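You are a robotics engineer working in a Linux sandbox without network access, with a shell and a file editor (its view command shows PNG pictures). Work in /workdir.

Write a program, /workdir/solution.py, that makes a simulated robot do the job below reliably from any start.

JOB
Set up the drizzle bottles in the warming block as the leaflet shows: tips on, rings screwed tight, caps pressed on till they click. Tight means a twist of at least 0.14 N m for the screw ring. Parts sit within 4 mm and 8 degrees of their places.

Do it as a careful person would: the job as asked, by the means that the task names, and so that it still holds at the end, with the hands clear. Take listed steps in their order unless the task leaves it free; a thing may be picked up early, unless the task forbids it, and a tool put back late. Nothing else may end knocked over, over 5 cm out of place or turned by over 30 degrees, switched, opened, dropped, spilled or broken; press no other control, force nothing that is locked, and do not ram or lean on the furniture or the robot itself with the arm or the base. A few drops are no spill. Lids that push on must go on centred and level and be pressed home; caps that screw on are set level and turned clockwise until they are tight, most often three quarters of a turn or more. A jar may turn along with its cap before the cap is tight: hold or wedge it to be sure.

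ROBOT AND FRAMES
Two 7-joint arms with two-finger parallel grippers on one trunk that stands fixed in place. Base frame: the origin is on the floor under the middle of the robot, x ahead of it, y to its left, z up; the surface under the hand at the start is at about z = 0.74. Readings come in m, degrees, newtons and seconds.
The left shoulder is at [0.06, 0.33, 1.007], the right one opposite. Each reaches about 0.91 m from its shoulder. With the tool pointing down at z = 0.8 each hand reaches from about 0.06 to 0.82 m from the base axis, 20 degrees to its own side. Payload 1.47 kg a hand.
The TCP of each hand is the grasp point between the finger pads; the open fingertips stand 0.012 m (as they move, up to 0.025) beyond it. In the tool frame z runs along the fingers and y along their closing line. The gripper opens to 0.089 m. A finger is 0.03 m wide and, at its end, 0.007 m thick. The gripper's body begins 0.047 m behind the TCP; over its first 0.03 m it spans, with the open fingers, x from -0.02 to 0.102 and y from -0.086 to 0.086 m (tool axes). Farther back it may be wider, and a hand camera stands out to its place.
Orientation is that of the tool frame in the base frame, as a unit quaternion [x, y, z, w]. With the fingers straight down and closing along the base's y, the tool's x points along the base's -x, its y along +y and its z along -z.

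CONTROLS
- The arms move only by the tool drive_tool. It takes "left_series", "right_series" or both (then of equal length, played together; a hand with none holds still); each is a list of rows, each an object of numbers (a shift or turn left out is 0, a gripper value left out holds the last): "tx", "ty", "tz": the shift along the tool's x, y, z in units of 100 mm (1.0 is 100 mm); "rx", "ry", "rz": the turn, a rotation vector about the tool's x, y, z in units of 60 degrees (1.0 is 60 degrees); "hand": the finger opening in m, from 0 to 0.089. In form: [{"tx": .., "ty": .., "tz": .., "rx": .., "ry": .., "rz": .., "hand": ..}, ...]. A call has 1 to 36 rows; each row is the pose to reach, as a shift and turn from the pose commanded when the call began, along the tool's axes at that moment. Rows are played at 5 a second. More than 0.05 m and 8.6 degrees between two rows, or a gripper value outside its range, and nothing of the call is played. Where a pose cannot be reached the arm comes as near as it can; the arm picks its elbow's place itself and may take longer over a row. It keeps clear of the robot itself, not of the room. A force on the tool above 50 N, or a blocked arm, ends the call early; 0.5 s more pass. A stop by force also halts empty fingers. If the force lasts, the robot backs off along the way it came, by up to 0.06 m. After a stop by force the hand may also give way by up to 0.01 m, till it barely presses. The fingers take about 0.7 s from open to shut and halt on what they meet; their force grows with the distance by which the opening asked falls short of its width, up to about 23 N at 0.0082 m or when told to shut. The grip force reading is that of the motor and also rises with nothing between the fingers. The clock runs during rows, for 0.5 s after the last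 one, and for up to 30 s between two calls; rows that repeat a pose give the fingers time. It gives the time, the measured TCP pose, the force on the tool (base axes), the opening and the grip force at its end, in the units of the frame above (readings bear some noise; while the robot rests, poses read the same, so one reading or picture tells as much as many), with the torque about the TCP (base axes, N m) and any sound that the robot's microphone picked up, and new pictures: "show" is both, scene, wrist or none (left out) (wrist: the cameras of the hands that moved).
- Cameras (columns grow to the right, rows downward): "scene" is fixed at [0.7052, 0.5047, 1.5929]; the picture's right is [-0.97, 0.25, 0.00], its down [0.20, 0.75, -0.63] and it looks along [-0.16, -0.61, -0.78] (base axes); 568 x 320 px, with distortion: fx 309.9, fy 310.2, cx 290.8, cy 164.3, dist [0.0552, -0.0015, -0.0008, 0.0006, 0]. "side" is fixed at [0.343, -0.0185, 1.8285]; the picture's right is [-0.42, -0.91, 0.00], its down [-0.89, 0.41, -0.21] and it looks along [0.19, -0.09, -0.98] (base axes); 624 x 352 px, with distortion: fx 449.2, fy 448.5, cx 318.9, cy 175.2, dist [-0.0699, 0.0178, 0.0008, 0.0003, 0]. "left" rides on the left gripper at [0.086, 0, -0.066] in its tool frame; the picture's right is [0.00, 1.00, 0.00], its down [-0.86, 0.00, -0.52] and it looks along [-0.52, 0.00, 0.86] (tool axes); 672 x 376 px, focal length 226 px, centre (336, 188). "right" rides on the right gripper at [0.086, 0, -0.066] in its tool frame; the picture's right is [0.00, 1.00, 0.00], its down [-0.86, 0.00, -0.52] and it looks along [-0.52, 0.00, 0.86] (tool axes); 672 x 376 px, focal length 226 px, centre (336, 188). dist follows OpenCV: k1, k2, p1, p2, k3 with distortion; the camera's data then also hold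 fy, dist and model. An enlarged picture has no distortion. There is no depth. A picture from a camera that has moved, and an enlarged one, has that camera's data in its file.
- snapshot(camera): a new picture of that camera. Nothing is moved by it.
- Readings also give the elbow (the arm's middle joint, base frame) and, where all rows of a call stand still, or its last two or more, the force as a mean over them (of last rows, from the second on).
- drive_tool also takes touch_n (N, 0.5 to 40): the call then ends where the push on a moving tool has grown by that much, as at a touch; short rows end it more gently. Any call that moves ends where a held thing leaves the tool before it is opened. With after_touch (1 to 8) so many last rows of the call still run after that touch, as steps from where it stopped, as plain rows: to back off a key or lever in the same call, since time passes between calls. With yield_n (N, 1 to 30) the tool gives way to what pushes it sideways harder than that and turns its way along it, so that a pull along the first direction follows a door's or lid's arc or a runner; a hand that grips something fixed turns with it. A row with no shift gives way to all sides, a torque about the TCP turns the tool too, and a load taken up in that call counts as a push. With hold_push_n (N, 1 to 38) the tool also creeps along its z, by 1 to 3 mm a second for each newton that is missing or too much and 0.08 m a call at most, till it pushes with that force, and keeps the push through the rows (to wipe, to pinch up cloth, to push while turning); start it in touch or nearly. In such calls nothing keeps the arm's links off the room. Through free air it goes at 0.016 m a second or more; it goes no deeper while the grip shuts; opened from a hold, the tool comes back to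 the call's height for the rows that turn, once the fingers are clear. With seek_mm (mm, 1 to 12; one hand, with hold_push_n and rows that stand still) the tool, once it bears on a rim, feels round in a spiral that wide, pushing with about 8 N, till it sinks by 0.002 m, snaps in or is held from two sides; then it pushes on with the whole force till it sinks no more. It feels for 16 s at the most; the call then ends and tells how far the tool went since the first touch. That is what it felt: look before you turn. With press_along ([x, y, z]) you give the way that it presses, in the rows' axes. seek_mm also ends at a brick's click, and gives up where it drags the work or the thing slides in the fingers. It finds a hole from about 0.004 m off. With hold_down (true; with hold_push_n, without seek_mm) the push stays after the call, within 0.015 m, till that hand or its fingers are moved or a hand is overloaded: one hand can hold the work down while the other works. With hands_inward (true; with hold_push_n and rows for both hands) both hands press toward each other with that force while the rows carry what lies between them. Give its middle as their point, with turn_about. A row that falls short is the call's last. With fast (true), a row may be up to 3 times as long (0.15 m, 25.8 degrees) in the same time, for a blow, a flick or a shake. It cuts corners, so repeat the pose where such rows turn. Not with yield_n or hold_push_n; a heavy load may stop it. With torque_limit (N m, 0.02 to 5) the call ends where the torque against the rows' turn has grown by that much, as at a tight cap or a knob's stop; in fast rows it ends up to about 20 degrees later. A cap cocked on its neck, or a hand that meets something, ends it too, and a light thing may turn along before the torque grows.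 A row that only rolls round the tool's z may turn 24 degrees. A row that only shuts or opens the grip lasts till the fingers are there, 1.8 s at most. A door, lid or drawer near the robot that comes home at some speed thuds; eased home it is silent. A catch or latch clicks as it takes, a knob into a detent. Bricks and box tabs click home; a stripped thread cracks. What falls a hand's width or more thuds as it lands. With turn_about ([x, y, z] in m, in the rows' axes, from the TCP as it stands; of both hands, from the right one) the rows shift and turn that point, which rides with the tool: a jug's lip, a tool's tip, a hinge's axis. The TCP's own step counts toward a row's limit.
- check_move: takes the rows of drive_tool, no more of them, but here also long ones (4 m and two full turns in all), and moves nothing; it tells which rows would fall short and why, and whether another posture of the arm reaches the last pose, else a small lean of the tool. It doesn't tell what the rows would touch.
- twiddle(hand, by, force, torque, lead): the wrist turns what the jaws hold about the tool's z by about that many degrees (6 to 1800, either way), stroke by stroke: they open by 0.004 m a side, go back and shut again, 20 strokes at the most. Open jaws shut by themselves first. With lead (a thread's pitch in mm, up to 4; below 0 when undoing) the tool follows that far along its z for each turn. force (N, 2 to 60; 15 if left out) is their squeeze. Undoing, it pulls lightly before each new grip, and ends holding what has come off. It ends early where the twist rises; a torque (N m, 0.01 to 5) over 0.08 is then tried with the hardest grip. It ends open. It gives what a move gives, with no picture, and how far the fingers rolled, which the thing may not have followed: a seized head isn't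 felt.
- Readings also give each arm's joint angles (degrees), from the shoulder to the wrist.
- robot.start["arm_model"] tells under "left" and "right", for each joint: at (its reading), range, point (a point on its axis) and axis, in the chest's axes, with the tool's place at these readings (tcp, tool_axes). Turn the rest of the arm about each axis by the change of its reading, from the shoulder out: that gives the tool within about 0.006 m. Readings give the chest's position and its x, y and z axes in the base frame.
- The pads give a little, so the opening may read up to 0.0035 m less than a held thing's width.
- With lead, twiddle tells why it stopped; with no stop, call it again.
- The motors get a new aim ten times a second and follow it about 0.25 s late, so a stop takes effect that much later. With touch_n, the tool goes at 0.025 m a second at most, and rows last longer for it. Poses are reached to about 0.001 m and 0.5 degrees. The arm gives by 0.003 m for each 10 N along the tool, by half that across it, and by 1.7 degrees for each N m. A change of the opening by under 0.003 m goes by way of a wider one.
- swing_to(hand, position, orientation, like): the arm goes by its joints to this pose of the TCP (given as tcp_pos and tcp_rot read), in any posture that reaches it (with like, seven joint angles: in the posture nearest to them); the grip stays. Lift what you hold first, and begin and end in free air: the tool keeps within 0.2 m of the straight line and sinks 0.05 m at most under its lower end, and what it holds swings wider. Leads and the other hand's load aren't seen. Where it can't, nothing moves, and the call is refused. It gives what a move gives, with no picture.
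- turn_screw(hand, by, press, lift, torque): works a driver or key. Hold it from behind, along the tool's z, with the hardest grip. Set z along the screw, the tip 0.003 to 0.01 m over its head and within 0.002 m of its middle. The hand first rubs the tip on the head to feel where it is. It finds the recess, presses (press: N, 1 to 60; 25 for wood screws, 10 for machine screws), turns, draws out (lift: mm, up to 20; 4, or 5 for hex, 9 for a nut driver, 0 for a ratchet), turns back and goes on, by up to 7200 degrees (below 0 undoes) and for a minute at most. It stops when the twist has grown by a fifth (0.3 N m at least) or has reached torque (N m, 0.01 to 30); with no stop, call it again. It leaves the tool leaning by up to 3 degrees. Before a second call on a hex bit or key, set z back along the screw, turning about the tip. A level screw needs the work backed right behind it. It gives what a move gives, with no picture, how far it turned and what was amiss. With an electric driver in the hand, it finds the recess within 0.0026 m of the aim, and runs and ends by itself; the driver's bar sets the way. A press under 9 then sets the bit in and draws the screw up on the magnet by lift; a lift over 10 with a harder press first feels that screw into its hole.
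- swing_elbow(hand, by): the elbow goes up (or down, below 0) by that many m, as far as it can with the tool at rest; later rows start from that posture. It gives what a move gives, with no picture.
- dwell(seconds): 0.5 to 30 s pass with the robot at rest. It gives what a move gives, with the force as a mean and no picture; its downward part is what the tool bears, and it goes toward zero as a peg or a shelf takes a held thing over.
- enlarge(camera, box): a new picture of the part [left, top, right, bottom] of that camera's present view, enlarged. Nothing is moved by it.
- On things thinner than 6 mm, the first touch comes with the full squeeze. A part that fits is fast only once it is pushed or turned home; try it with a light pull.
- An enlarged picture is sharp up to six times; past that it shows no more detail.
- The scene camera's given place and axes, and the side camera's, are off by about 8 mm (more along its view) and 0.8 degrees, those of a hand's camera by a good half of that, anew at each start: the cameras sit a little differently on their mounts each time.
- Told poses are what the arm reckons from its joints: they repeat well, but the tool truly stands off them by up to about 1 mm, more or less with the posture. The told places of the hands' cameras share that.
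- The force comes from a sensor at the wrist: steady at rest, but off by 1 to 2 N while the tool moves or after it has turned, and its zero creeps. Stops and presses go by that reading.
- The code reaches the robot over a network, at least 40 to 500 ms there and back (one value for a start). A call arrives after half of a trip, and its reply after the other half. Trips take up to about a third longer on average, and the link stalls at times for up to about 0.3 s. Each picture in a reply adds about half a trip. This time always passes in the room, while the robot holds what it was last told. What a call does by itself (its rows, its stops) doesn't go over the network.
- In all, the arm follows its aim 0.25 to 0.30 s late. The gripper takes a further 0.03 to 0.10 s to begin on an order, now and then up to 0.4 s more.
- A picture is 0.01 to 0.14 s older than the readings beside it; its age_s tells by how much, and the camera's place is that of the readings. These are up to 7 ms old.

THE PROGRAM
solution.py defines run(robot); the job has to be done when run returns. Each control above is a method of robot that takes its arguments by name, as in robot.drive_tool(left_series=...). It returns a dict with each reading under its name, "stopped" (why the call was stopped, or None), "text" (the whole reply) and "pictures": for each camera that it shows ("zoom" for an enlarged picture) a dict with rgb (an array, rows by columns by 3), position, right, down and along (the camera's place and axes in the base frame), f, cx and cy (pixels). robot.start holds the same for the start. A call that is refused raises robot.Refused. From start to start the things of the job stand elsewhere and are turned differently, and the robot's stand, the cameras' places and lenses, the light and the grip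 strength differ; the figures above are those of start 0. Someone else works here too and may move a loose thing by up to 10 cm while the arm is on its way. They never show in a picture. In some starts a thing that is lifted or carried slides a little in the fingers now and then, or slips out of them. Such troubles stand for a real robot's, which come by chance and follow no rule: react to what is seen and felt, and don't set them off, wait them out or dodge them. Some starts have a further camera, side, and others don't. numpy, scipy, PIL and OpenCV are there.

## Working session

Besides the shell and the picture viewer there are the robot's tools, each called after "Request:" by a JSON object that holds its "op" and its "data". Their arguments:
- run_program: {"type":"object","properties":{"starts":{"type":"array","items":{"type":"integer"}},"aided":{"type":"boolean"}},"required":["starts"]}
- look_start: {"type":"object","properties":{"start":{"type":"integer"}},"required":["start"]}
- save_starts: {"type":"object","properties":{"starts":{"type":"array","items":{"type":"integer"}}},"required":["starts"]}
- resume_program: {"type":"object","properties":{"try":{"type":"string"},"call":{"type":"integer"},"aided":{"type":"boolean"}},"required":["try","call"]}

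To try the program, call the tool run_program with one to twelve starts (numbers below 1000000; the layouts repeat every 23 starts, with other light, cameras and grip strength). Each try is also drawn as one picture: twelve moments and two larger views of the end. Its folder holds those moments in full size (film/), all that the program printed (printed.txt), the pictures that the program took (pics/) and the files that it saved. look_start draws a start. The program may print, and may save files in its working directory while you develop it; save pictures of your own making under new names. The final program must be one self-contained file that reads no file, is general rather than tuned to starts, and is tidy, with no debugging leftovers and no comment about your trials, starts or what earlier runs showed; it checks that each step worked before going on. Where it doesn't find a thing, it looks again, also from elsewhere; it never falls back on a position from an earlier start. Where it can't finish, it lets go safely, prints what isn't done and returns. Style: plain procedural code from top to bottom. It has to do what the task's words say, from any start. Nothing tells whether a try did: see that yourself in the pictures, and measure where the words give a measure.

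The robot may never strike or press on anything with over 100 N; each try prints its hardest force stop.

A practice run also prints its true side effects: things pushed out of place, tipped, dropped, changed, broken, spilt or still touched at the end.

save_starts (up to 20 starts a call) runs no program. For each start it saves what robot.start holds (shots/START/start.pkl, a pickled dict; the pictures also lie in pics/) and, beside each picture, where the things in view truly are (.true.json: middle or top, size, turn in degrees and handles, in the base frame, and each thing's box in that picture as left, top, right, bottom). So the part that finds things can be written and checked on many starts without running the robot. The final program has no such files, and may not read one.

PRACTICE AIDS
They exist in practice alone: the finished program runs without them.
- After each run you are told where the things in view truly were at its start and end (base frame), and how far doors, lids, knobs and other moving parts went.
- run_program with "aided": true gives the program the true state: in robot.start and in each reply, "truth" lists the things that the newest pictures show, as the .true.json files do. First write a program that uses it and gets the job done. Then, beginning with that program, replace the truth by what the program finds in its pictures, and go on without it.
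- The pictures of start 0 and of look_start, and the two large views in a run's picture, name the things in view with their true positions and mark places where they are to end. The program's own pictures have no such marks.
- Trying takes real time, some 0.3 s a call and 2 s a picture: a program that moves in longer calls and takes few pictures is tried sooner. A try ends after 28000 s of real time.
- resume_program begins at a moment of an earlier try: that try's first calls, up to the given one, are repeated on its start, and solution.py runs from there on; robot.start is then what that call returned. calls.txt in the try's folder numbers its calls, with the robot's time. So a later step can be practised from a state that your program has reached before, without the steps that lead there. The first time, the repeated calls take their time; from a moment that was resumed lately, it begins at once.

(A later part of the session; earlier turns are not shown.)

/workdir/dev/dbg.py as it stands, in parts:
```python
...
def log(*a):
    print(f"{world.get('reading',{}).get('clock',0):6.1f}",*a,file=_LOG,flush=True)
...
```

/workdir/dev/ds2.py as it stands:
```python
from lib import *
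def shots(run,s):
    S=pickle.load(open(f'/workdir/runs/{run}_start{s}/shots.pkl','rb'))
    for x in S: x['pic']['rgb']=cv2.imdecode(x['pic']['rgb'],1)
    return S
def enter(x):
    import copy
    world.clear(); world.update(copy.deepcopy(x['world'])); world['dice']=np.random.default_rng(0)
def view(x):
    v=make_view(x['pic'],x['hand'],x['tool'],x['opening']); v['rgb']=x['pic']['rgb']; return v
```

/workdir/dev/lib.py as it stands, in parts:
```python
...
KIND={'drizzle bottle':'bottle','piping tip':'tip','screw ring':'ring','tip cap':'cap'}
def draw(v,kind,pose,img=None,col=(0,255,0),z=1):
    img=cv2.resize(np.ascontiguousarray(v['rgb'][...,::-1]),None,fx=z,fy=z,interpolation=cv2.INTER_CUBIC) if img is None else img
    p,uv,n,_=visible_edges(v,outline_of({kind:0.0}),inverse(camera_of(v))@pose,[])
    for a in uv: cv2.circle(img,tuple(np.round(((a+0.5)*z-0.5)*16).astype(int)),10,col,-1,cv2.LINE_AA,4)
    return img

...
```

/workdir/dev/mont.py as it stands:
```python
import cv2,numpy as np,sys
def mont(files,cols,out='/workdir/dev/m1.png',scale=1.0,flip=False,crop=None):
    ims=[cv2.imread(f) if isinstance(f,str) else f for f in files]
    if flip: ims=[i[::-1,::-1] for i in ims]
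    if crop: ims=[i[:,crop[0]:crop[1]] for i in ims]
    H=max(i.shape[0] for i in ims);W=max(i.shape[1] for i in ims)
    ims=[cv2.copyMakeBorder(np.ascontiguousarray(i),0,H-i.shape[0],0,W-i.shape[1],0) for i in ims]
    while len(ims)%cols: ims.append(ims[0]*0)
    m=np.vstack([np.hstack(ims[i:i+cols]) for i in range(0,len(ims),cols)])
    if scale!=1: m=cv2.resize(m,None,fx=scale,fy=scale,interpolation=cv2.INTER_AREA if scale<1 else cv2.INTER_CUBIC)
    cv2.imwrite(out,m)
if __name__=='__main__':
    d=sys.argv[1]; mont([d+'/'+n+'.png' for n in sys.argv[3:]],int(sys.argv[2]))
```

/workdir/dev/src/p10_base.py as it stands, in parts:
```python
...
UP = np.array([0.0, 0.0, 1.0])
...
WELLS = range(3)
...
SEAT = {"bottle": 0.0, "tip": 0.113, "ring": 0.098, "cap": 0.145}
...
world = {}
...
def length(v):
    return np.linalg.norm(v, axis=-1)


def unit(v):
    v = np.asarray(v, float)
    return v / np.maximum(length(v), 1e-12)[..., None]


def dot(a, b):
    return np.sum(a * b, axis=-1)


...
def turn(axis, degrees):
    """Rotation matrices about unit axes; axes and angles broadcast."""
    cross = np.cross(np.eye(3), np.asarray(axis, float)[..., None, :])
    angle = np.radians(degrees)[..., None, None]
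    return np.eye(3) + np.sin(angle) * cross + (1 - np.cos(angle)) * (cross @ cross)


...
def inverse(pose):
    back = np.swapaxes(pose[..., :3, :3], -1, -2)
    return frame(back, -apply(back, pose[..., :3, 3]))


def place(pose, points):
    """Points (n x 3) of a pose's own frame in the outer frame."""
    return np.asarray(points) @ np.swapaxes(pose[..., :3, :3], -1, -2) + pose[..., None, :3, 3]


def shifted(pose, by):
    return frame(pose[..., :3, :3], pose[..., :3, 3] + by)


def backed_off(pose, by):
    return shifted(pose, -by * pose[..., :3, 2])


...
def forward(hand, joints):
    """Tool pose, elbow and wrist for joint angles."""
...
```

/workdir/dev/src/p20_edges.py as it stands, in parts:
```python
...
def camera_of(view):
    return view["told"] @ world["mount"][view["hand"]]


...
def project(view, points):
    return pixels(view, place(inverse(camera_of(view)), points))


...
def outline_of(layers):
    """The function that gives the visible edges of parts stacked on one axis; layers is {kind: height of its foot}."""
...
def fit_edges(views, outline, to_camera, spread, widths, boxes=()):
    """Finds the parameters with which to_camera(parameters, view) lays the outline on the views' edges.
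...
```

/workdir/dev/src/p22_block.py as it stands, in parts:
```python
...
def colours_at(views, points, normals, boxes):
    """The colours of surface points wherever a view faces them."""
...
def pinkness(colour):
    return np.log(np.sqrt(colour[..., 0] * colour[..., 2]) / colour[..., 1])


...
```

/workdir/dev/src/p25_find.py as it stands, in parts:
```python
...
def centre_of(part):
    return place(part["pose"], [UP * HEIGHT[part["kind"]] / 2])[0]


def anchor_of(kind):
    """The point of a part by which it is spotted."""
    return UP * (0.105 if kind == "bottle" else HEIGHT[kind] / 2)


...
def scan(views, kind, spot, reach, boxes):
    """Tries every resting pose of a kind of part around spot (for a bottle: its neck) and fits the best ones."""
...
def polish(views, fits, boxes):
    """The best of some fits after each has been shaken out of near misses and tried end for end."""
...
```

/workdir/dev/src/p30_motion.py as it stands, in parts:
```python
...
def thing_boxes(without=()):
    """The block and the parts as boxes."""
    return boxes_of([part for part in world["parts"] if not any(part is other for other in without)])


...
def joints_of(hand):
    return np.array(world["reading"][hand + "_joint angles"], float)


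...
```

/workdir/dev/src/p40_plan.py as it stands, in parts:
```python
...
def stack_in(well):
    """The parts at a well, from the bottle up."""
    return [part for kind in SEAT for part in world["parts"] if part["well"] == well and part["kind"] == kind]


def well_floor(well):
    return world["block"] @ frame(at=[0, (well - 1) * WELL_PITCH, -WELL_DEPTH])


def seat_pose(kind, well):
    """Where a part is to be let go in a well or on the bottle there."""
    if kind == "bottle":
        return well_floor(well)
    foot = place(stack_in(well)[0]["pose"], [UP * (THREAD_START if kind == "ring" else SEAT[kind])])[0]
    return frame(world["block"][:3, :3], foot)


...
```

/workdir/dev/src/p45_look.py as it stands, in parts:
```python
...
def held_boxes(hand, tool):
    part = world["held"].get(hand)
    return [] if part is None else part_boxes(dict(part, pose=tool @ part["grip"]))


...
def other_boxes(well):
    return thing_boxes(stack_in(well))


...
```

View /workdir/dev/m1.png

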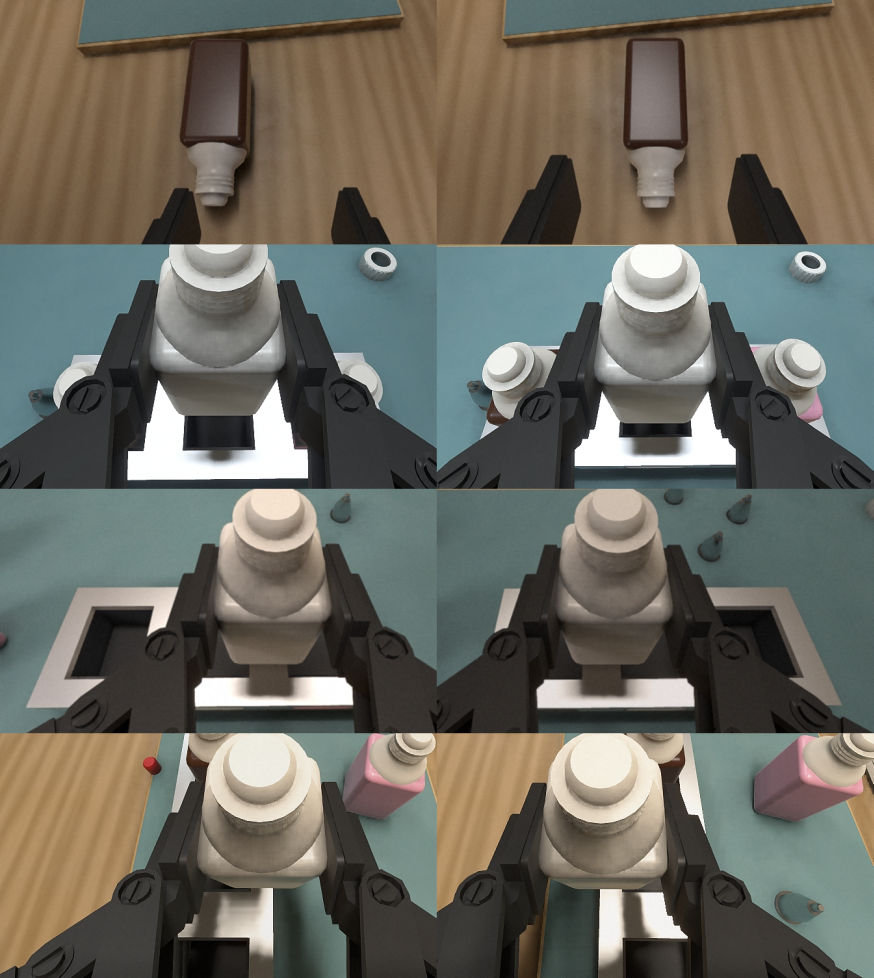

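```bash
cd /workdir/runs; f() { grep -v "REFUSED\|TEXT" $1 | cut -c1-200; }; echo == 15; f 011_start15/log.txt | grep -B9 -A3 "SETBACK a ring" | head -50; echo == 4; f 011_start4/log.txt | grep -B12 -A10 "SETBACK" | head -40; echo == 22;  f 011_start22/log.txt | grep -v "^ *[0-9.]* *\(ring\|cap\|tip\) " | sed -n '44,100p'; grep -h "isn't tight" */log.txt | wc -l
```

```text
== 15
 474.0 TIGHTEN 0
 479.7    inspect #71 0.47 -0.1 moved[ 0.1 -0. ] err[-0.1  0.7 -0.5] tilt 0/0
 486.3    twiddle 800.0 5 None None [0.5651, -0.0958, 0.899] [0.1, 0.3, 0.0] 161.9
 537.9    twiddle 800.0 6 None None [0.5651, -0.0957, 0.8937] [0.2, -0.4, -0.2] 65.1
 599.0    twiddle 10.0 2 the twist at the wrist rose to the torque asked for None [0.5648, -0.0956, 0.8938] [0.1, -0.1, 0.0] 84.1
 617.8    inspect #73 0.39 0.1 moved[-0.2  0.6] err[-0.2  1.3 -0.3] tilt 0/0
 617.8 TAKE ring white [ 521. -380.  761.] t0 right w1 c0.3 pick0 b0
 628.1    close #75 0.79 moved[0.1 0.3 1.1] white err[ 0.4  1.2 -0.1] tilt 0/0
 632.3    plan right w1 c-1.3 pick0 b0
 642.3 SETBACK a ring wasn't grasped
 643.9 TAKE ring white [ 748. -221.  761.] t0 right w1 c1.4 pick0 b0
 653.3    close #77 0.69 moved[ 0.  -0.5  0.5] white err[ 0.5  0.8 -0.9] tilt 0/0
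 657.3    plan right w1 c-0.1 pick0 b0
--
 683.5    feel short 5.0 F[0.0, -0.4, 0.4] open 0.036 touch
 689.5    inspect #82 0.49 -0.9 moved[0.6 0.3] err[-0.1  1.2 -0.9] tilt 0/0
 689.5 TIGHTEN 1
 703.1    inspect #84 0.41 -0.5 moved[-0.3 -1.4] err[-0.4 -0.2 -0.5] tilt 0/0
 709.8    twiddle 800.0 6 None None [0.5647, -0.02, 0.9001] [0.6, -0.2, -0.9] -96.7
 762.3    twiddle 800.0 6 None None [0.5656, -0.0212, 0.897] [0.0, -0.3, 0.1] -1.4
 825.1    twiddle 17.0 2 the twist at the wrist rose to the torque asked for None [0.5654, -0.0213, 0.8969] [0.0, 0.0, 0.3] -22.3
 843.2    inspect #86 0.38 -0.2 moved[-0.9  0.3] err[-0.3  0.1 -0.2] tilt 0/0
 843.2 TAKE ring white [ 521. -380.  762.] t0 right w2 c0.3 pick0 b0
 857.3 SETBACK a ring isn't where it was seen
 901.1 survey ['pink', 'white', 'dark'] block [565.1 -20.2 808.2] cpu14
 901.1     ring white 0.69 [ 582. -346.  761.] t0 err[ 0.6  1.  -1.1] tilt 0/0
 901.1     cap red 0.73 [ 707. -117.  763.] t0 err[-0.6  1.4  2.4] tilt 0/0
== 4
 284.9    inspect #32 0.57 -0.8 moved[ 0.4 -0.3] err[ 0.5  0.6 -0.3] tilt 0/0
 284.9 TAKE bottle pink [756. 333. 812.] t0 left w0 c0.7 pick10 b10
 296.6    close #34 0.63 moved[-0.1 -0.3 -0.5] pink err[-0.6  0.5 -0.5] tilt 0/0
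 299.5    plan left w0 c-0.8 pick10 b10
 309.2    held [('left', 0.0441)]
 309.2 SEAT bottle left 0 c0.1
 317.0    seat #36 True moved[-0.3 -0.2 -0.2] [614.7  30.4 808.3]
 317.0    grip #38 0.56 moved[0.3 1.3 0.1] turned0.7 prior err[-0.4  0.4 -0.4] tilt 0/0 fit err[-0.1  1.6 -0.3] tilt 1/0
 326.2    feel short 35.5 F[0.0, 1.4, -1.4] open 0.0441 touch
 330.5    feel short 10.3 F[-1.4, 2.7, 0.8] open 0.0441 touch
 332.8    feel short 10.2 F[-0.8, 2.3, 0.7] open 0.0441 touch
 334.9    feel short 10.0 F[-3.5, 6.6, 12.9] open 0.0441 
 337.1 SETBACK a bottle didn't go home
 339.0 SEAT bottle left 0 c0.1
 344.4    seat #39 True moved[ 0.1 -0.3 -0. ] [614.8  30.1 808.3]
 344.4    grip #41 0.59 moved[ 0.3 -0.3 -4.8] turned0.2 prior err[0.4 1.2 4. ] tilt 1/1 fit err[ 0.7  0.9 -0.8] tilt 1/1
 355.5    feel short 26.7 F[-0.3, 2.3, -2.0] open 0.0441 touch
 359.5    feel short 5.2 F[-0.1, 3.9, -0.1] open 0.0441 touch
 368.0    inspect #42 0.56 -0.6 moved[ 0.3 -0.4] err[ 0.3  1.1 -0.2] tilt 0/0
 368.0 TAKE tip steel [ 614. -293.  770.] t0 right w0 c1.1 pick0 b0
 389.0    close #44 0.67 moved[ 0.3 -0.3  1.2] steel err[ 0.6  0.  -0.6] tilt 0/0
 392.6    plan right w0 c-0.8 pick0 b0
 402.2    held [('right', 0.0209)]
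== 22
 295.2 SETBACK the right arm fell short of a pose
 296.8 LAY bottle None
 302.9 SETBACK the right arm fell short of a pose
 304.6 LAY bottle None
 311.2 SETBACK the right arm fell short of a pose
 312.8 LAY bottle None
 319.2 SETBACK the right arm fell short of a pose
 320.8 LAY bottle None
 327.0 SETBACK the right arm fell short of a pose
 328.6 LAY bottle None
 335.8 SETBACK the right arm fell short of a pose
 337.4 LAY bottle None
 344.5 SETBACK the right arm fell short of a pose
 346.1 LAY bottle None
 353.0 SETBACK the right arm fell short of a pose
 354.6 LAY bottle None
 354.6    heard thud
 356.5    STOPPED drive_tool stopped in row 2 (right hand): the held thing left the tool; the commanded pose is now the measured one
 357.6 SETBACK the right arm stopped on its way: stopped in row 2 (right hand): the held thing left the tool; the commanded pose is now the measured one
 409.2 survey ['pink', 'white', 'dark'] block [615.5 -68.8 807. ] cpu42
 409.2     bottle white 0.40 [483. 113. 779.] t90 err[ 3.4  0.9 10.8] tilt 90/90
 409.2 REVIEW 1
 409.2 TAKE bottle white [483. 113. 779.] t90 right w1 c5.6 pick20 b70
 446.7    close #46 0.50 moved[ -3.1   1.3 -12.2] white err[ 0.3  2.1 -1.3] tilt 90/90
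 449.2    plan right w1 c6.2 pick20 b70
 460.1 SETBACK a bottle wasn't grasped
 461.7 TAKE bottle white [480. 114. 767.] t90 right w1 c6.3 pick30 b-60
 475.1    close #48 0.49 moved[ 0.7  0.2 -0.3] white err[ 0.9  1.4 -1.6] tilt 90/90
 477.6    plan right w1 c4.8 pick30 b-60
 487.7 SETBACK a bottle wasn't grasped
 489.3 TAKE bottle white [481. 114. 766.] t90 left w1 c7.2 pick30 b-60
 505.0    close #50 0.49 moved[-0.3 -0.6  0.8] white err[-0.4 -0.2 -0.8] tilt 90/90
 507.5    plan left w1 c5.8 pick30 b-60
 517.7 SETBACK a bottle wasn't grasped
 519.3 TAKE bottle white [481. 114. 767.] t90 left w1 c8.2 pick20 b70
 529.9    close #52 0.31 moved[ 59.3 -89.9   7.5] dark err[-75.   16.9 -51.3] tilt 90/0
 529.9 SETBACK no grasp suits a bottle
 532.8 SETBACK no bottle is at hand
 572.9 survey ['pink', 'white', 'dark'] block [615.5 -68.8 807. ] cpu42
 572.9     bottle white 0.38 [480. 113. 777.] t90 err[-0.7 -0.   9.2] tilt 90/90
 572.9 TAKE bottle white [480. 113. 777.] t90 left w1 c6.9 pick20 b70
 614.2    close #64 0.30 moved[ 59.2 -89.5  -0.8] dark err[-75.5  16.4 -49.6] tilt 90/0
 627.1    close #66 0.43 moved[-58.5  89.5  -9.5] dark err[ 0.  -0.1 -1.1] tilt 90/90
 638.9    close #68 0.41 moved[-0.5  1.9 -1.5] white err[-0.5  1.8 -2.6] tilt 90/90
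 641.7    plan left w1 c6.6 pick20 b70
 652.1 SETBACK a bottle wasn't grasped
 653.7 TAKE bottle white [480. 115. 765.] t90 right w1 c9.3 pick30 b-60
 666.7    close #70 0.50 moved[1.4 0.5 1.5] white err[ 0.9  1.2 -1.1] tilt 90/90
 669.4    plan right w1 c7.8 pick30 b-60
 679.5 SETBACK a bottle wasn't grasped
 681.1 TAKE bottle white [482. 115. 767.] t90 left w1 c10.2 pick30 b-60
 696.5    close #72 0.51 moved[ 0.4 -0.1  0.1] white err[ 0.3  0.2 -1. ] tilt 90/90
 699.1    plan left w1 c8.7 pick30 b-60
 709.6 SETBACK a bottle wasn't grasped
 711.2 TAKE bottle white [482. 115. 767.] t90 right w1 c11.1 pick20 b70
 726.9 SETBACK a bottle isn't where it was seen
 771.3 survey ['pink', 'white', 'dark'] block [615.5 -68.8 807. ] cpu41
0
```

```bash
cd /workdir/dev; export OMP_NUM_THREADS=1 OPENBLAS_NUM_THREADS=1; cat > t25.py <<'E'
from ds2 import *
from mont import mont
S=shots('011',22); ims=[]
for n in (46,48,52):
    enter(S[n]); part=[p for p in world['parts'] if p['kind']=='bottle' and p['well'] is None][0]
    V=[view(S[n]),view(S[n+1])]; boxes=thing_boxes([part]); kind='bottle'
    fits = sorted(scan(V, kind, place(part["pose"], [anchor_of(kind)])[0], 0.02, boxes), key=lambda fit: -fit["share"])
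    fit=polish(V,fits[:2],boxes); print(n,fit['share'],fit['floor'],np.degrees(np.arcsin(fit['pose'][2,:3])),centre_of(fit),[t for t in S[n]['truth'] if t['name']=='drizzle bottle' and t['tilt']>0])
    ims+=[draw(v,kind,fit['pose']) for v in V]
mont(ims,2,scale=0.8)
E
python t25.py
```

```text
46 0.49900362949645694 0.74 [-74.36  15.64   0.18] [0.48 0.11 0.77] [{'name': 'drizzle bottle', 'centre': [0.48, 0.112, 0.768], 'size': [0.044, 0.044, 0.12], 'yaw': 33.0, 'tilt': 90, 'foot_top_z': [0.737, 0.799]}]
48 0.48934865510475756 0.74 [-84.38   5.46   1.34] [0.48 0.11 0.77] [{'name': 'drizzle bottle', 'centre': [0.48, 0.113, 0.768], 'size': [0.044, 0.044, 0.12], 'yaw': 33.0, 'tilt': 90, 'foot_top_z': [0.737, 0.799]}]
52 0.3133610342557211 0.752 [-87.49  -0.37  -2.48] [0.54 0.02 0.77] [{'name': 'drizzle bottle', 'centre': [0.481, 0.113, 0.768], 'size': [0.044, 0.044, 0.12], 'yaw': 33.0, 'tilt': 90, 'foot_top_z': [0.737, 0.799]}]
```

View /workdir/dev/m1.png

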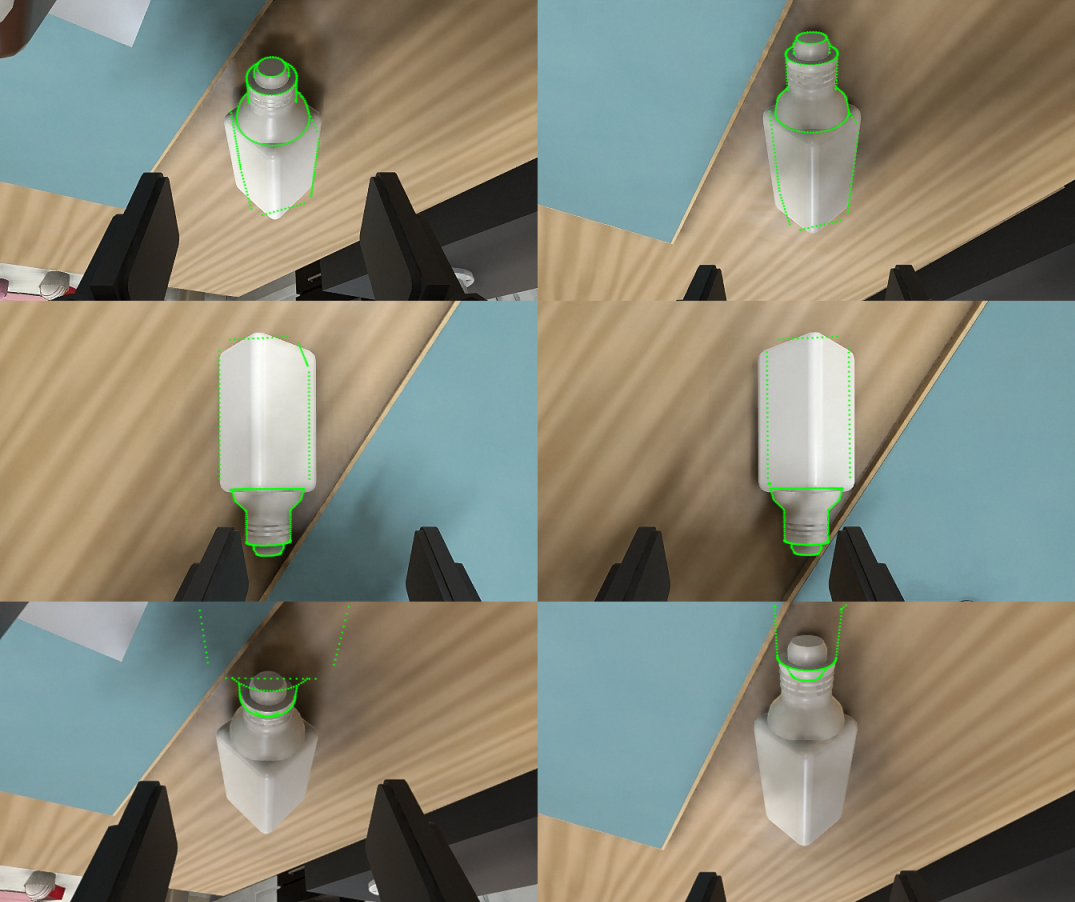

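```bash
cd /workdir/dev; export OMP_NUM_THREADS=1 OPENBLAS_NUM_THREADS=1; grep "drizzle bottle" t1.txt | awk '{print $5,$10}' | sort | uniq -c; cat > t26.py <<'E'
from ds2 import *
# distance between the arms' polylines where the robot said they would meet
def line(h):
    j=joints_of(h); T,e,w=forward(h,j); s=world['arms'][h]['point'][0]
    pts=[s-0.267*UP,s,e,w,backed_off(T,0.25)[:3,3],T[:3,3]]
    return np.array([a+t*(b-a) for a,b in zip(pts,pts[1:]) for t in np.linspace(0,1,10)]),pts
import re
for s in (22,17,9):
    S=shots('011',s); txt=open(f'/workdir/runs/011_start{s}/log.txt').read()
    ts=[float(l.split()[0]) for l in txt.splitlines() if 'meet the other' in l]
    for i,x in enumerate(S):
        enter(x); (A,pa),(B,pb)=line('left'),line('right'); d=length(A[:,None]-B[None]); k=np.unravel_index(d.argmin(),d.shape)
        if d.min()<0.3: print(s,i,x['tag'],round(x['clock']),round(d.min(),3),np.array(k)/10,A[k[0]],B[k[1]],'MEET' if any(abs(t-x['clock'])<4 for t in ts) else '')
print(np.array(pa),joints_of('left'))
E
python t26.py | head -40
```

```text
     11 0.762] 90
     52 0.812] 0
      6 0.8] 0
22 31 inspect 213 0.299 [3.9 4.8] [ 0.47 -0.15  1.13] [ 0.28 -0.38  1.13] 
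22 32 look_closely 225 0.088 [4.9 3.9] [0.28 0.38 1.1 ] [0.31 0.3  1.09] MEET
22 33 look_closely 227 0.137 [4.9 3.9] [0.28 0.38 1.1 ] [0.29 0.24 1.09] MEET
17 23 inspect 156 0.299 [3.9 4.7] [ 0.51 -0.18  1.16] [ 0.28 -0.38  1.16] 
17 32 look_closely 229 0.108 [4.9 3.9] [0.28 0.38 1.1 ] [0.25 0.28 1.09] 
17 33 look_closely 231 0.174 [4.9 3.9] [0.28 0.38 1.1 ] [0.25 0.21 1.09] 
17 96 look_closely 1022 0.278 [3.9 4.9] [ 0.41 -0.13  1.1 ] [ 0.28 -0.38  1.1 ] 
17 97 look_closely 1024 0.266 [3.9 4.9] [ 0.46 -0.18  1.1 ] [ 0.28 -0.38  1.1 ] 
17 107 look_closely 1234 0.205 [4.1 4.9] [ 0.4  -0.22  1.07] [ 0.28 -0.38  1.1 ] 
17 108 look_closely 1236 0.263 [4.1 4.9] [ 0.47 -0.2   1.07] [ 0.28 -0.38  1.1 ] 
[[0.06 0.33 0.74]
 [0.06 0.33 1.01]
 [0.18 0.29 1.28]
 [0.49 0.19 1.14]
 [0.56 0.2  1.14]
 [0.56 0.07 0.93]] [ 18.9  14.9  -1.2 110.3  38.8  51.7  83.3]
```

```bash
cd /workdir/dev; export OMP_NUM_THREADS=1 OPENBLAS_NUM_THREADS=1; cat > t27.py <<'E'
from ds2 import *
# presence test data: the top part (present) and the next part (absent)
def upper(layers,kind,low):
    full=outline_of(layers)
    def outline(eye,spacing):
        p,t=full(eye,spacing); k=p[:,2]>low
        return p[k],t[k]
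    return outline
LOW={'bottle':0.09,'tip':0.012,'ring':-1,'cap':-1}
def pres(V,kind,pose,boxes):
    best=0
    for st in np.vstack([np.zeros(3),np.eye(3),-np.eye(3)])*[0.0015,0.0015,0.002]:
        x,sh=fit_edges(V,upper({kind:0.0},kind,LOW[kind]),lambda x,v:inverse(camera_of(v))@shifted(pose,st+x),[0.0015,0.0015,0.002],[0.001,0.0005,0.0003,0.0002],boxes)
        best=max(best,sh)
    return best
out={}
for s in map(int,sys.argv[1:]):
    S=shots('011',s); i=0
    while i<min(len(S)-1,124):
        x=S[i]
        if x['tag'] not in('find_seat','inspect'): i+=1; continue
        enter(x); V=[]
        for y in S[i:i+2]: V.append(dict(view(y),blinds=held_boxes(y['hand'],y['tool'])))
        i+=2
        mid=sum(camera_of(v)[:3,3]+0 for v in V)/2
        def off(w): 
            st=stack_in(w); p=place(well_floor(w),[0.12*UP])[0]; return np.mean([length(project(v,[p])[0]-[336,188]) for v in V])
        w=min(WELLS,key=off); st=stack_in(w)
        if not st: continue
        top=st[-1]; T=[t for t in x['truth'] if KIND.get(t['name'])==top['kind'] and length(np.array(t['centre'])-centre_of(top))<0.008]
        a=pres(V,top['kind'],top['pose'],other_boxes(w)); out.setdefault((top['kind'],bool(T)),[]).append(round(a,2))
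        if a<0.3 and T: print(s,i-2,x['tag'],top['kind'],a)
        if len(st)<4:
            k=list(SEAT)[len(st)]; b=pres(V,k,seat_pose(k,w),other_boxes(w)); out.setdefault((k,False),[]).append(round(b,2))
            if b>0.3: print(s,i-2,x['tag'],k,'absent',b)
for k in sorted(out): print(k,np.percentile(out[k],[0,5,25,50,75,95,100]),len(out[k]))
E
(python t27.py 4 8 11 15 > a.txt &  python t27.py 16 17 19 > b.txt; wait); cat a.txt b.txt
```

```text
4 92 inspect ring 0.29584934936065177
8 48 find_seat bottle 0.29595536585300036
8 75 find_seat ring absent 0.33355635645853565
8 97 find_seat ring 0.20634213533951085
11 52 find_seat bottle 0.21469008683772373
11 93 inspect ring 0.2594467558124407
11 100 inspect ring 0.29546957317663525
11 102 inspect ring 0.2862505343315883
11 104 inspect ring 0.23814351267872547
11 113 inspect ring 0.27456730169955107
11 115 inspect ring 0.20318262283250355
11 119 find_seat ring 0.1574605756865022
15 109 inspect ring 0.2651474772678195
15 120 find_seat ring 0.2972352571560206
('bottle', True) [0.21 0.3  0.46 0.53 0.59 0.65 0.78] 24
('cap', False) [0.04 0.05 0.06 0.07 0.09 0.13 0.14] 46
('cap', True) [0.68 0.71 0.77 0.8  0.83 0.84 0.85] 8
('ring', False) [0.05 0.05 0.06 0.07 0.07 0.24 0.33] 24
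('ring', True) [0.16 0.22 0.3  0.39 0.46 0.55 0.63] 46
('tip', False) [0.01 0.01 0.03 0.06 0.07 0.1  0.13] 24
('tip', True) [0.33 0.35 0.48 0.59 0.68 0.77 0.88] 24
16 119 find_seat ring 0.285302273061082
19 73 inspect ring 0.2954547385009413
19 99 find_seat ring 0.29980994654917903
19 106 find_seat ring 0.29772854777984287
19 113 find_seat ring 0.2837416586498773
('bottle', True) [0.41 0.43 0.51 0.55 0.57 0.66 0.72] 18
('cap', False) [0.02 0.04 0.05 0.06 0.08 0.13 0.15] 37
('cap', True) [0.64 0.64 0.65 0.74 0.8  0.84 0.84] 7
('ring', False) [0.05 0.05 0.06 0.07 0.08 0.09 0.1 ] 18
('ring', True) [0.28 0.3  0.34 0.4  0.49 0.56 0.61] 37
('tip', False) [0.01 0.01 0.04 0.05 0.08 0.1  0.14] 19
('tip', True) [0.53 0.55 0.6  0.65 0.69 0.74 0.78] 17
```

```bash
cd /workdir/dev; export OMP_NUM_THREADS=1 OPENBLAS_NUM_THREADS=1; cat > t28.py <<'E'
from ds2 import *
def tints(views, part, boxes):
    pose, found = part["pose"], []
    for view, angle in itertools.product(views, range(0, 360, 45)):
        out = turn(UP, angle)[:, 0]
        normal=pose[:3,:3]@out
        if dot(unit(camera_of(view)[:3,3]-centre_of(part)),normal)<0.45: continue
        body, neck = (colours_at([view], place(pose, radius * out + np.outer(heights, UP)), normal, boxes)
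                      for radius, heights in ((0.0285 if angle % 90 else 0.022, (0.015, 0.03, 0.045, 0.06, 0.072)), (0.0128, (0.098, 0.103, 0.108))))
        if len(body)>1 and len(neck)>1: found.append(np.median(body, 0) / np.median(neck, 0))
    return np.reshape(found,(-1,3))
def feat(t): return f"n{len(t):2d} "+(f"shade {np.percentile(np.log(t.mean(1)),[25,50])} pink {np.percentile(pinkness(t),[50,75])}" if len(t) else '')
for run,s in [('010',0),('010',5)]+[('011',s) for s in (4,8,9,11,12,15,16,17,19,22)]:
    S=shots(run,s); n=next(i for i,x in enumerate(S) if x['tag']!='survey'); enter(S[n])
    V=[view(x) for x in S[:n]]
    for p in world['parts']:
        if p['kind']=='bottle': print(p['colour'],s,'survey',feat(tints(V,p,thing_boxes([p]))))
    for i,x in enumerate(S[:-3]):
        if x['tag']=='look_closely' and S[i+1]['tag']=='look_closely' and S[i+2]['tag']=='find_seat':
            enter(S[i+2]); h=list(world['held'].values())[0]
            if h['kind']!='bottle': continue
            enter(x); p=min(world['parts'],key=lambda p:length(centre_of(p)-centre_of(h)))
            print(p['colour'],s,'close',feat(tints([view(x),view(S[i+1])],h,thing_boxes([p]))))
E
python t28.py | sort -k1,1 -k3,3 -s
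```

```text
dark 0 close n 0 
dark 5 close n 0 
dark 4 close n 2 shade [-0.89 -0.84] pink [0.02 0.03]
dark 8 close n 3 shade [-1.24 -1.23] pink [0.   0.01]
dark 9 close n 5 shade [-1.22 -1.14] pink [0.06 0.07]
dark 11 close n 1 shade [-1.19 -1.19] pink [-0. -0.]
dark 12 close n 6 shade [-1.36 -1.22] pink [0.06 0.06]
dark 15 close n 5 shade [-1.17 -1.13] pink [0.06 0.07]
dark 16 close n 0 
dark 17 close n 4 shade [-1.22 -1.21] pink [0.06 0.06]
dark 17 close n 3 shade [-1.   -0.94] pink [0.   0.02]
dark 19 close n 0 
dark 22 close n 0 
dark 4 survey n10 shade [-1.4  -1.35] pink [-0.01  0.02]
dark 8 survey n14 shade [-1.44 -1.36] pink [0.05 0.05]
dark 9 survey n 5 shade [-1.19 -1.14] pink [0.03 0.09]
dark 11 survey n 3 shade [-1.43 -1.42] pink [0.05 0.05]
dark 12 survey n 3 shade [-1.16 -1.12] pink [0.06 0.08]
dark 15 survey n 5 shade [-1.24 -1.19] pink [0.06 0.08]
dark 16 survey n 1 shade [-1.42 -1.42] pink [0.04 0.04]
dark 17 survey n 9 shade [-1.2  -1.13] pink [0.07 0.08]
dark 19 survey n 5 shade [-1.45 -1.41] pink [0.03 0.06]
dark 22 survey n11 shade [-1.37 -1.29] pink [0.02 0.03]
pink 0 close n 2 shade [-0.31 -0.31] pink [0.21 0.22]
pink 5 close n 0 
pink 4 close n 0 
pink 8 close n 0 
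pink 11 close n 1 shade [-0.09 -0.09] pink [0.2 0.2]
pink 12 close n 0 
pink 15 close n 0 
pink 16 close n 0 
pink 17 close n 0 
pink 19 close n 4 shade [-0.13 -0.07] pink [0.24 0.24]
pink 19 close n 0 
pink 22 close n 0 
pink 0 survey n 5 shade [-0.35 -0.26] pink [0.23 0.23]
pink 4 survey n 2 shade [-0.3  -0.29] pink [0.22 0.23]
pink 8 survey n 4 shade [-0.28 -0.19] pink [0.23 0.23]
pink 9 survey n 9 shade [-0.05 -0.04] pink [0.23 0.24]
pink 11 survey n13 shade [-0.28 -0.23] pink [0.22 0.22]
pink 12 survey n 5 shade [-0.24 -0.15] pink [0.21 0.21]
pink 15 survey n12 shade [-0.2  -0.15] pink [0.21 0.23]
pink 16 survey n 9 shade [-0.5  -0.41] pink [0.19 0.21]
pink 17 survey n 5 shade [-0.28 -0.25] pink [0.21 0.22]
pink 19 survey n 3 shade [-0.08 -0.07] pink [0.22 0.23]
pink 22 survey n 4 shade [-0.25 -0.22] pink [0.23 0.23]
white 0 close n 2 shade [-0.07 -0.05] pink [-0.02 -0.01]
white 5 close n 1 shade [0.09 0.09] pink [0. 0.]
white 4 close n 0 
white 8 close n 0 
white 11 close n 4 shade [0.1  0.11] pink [0. 0.]
white 11 close n 0 
white 15 close n 4 shade [0.09 0.13] pink [0. 0.]
white 15 close n 0 
white 16 close n 1 shade [0.04 0.04] pink [-0. -0.]
white 17 close n 1 shade [0.23 0.23] pink [-0. -0.]
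white 19 close n 0 
white 22 close n 4 shade [0.05 0.09] pink [0. 0.]
white 0 survey n 5 shade [-0.17 -0.13] pink [-0.03 -0.02]
white 0 survey n 4 shade [-0.1  -0.09] pink [0.04 0.07]
white 5 survey n 3 shade [-0.14 -0.11] pink [-0.02 -0.02]
white 4 survey n 2 shade [-0.19 -0.16] pink [-0.02 -0.02]
white 8 survey n 8 shade [-0.22 -0.19] pink [-0.02 -0.01]
white 9 survey n 8 shade [0.07 0.09] pink [0.   0.01]
white 11 survey n 9 shade [0.11 0.14] pink [0.   0.01]
white 12 survey n12 shade [-0.18 -0.15] pink [-0.01 -0.  ]
white 15 survey n17 shade [0.07 0.1 ] pink [0.   0.01]
white 16 survey n12 shade [-0.46 -0.4 ] pink [0.   0.01]
white 17 survey n 9 shade [-0.32 -0.26] pink [-0.01 -0.01]
white 19 survey n 9 shade [-0.28 -0.14] pink [-0.01 -0.01]
white 22 survey n12 shade [0.06 0.09] pink [0.   0.01]
```

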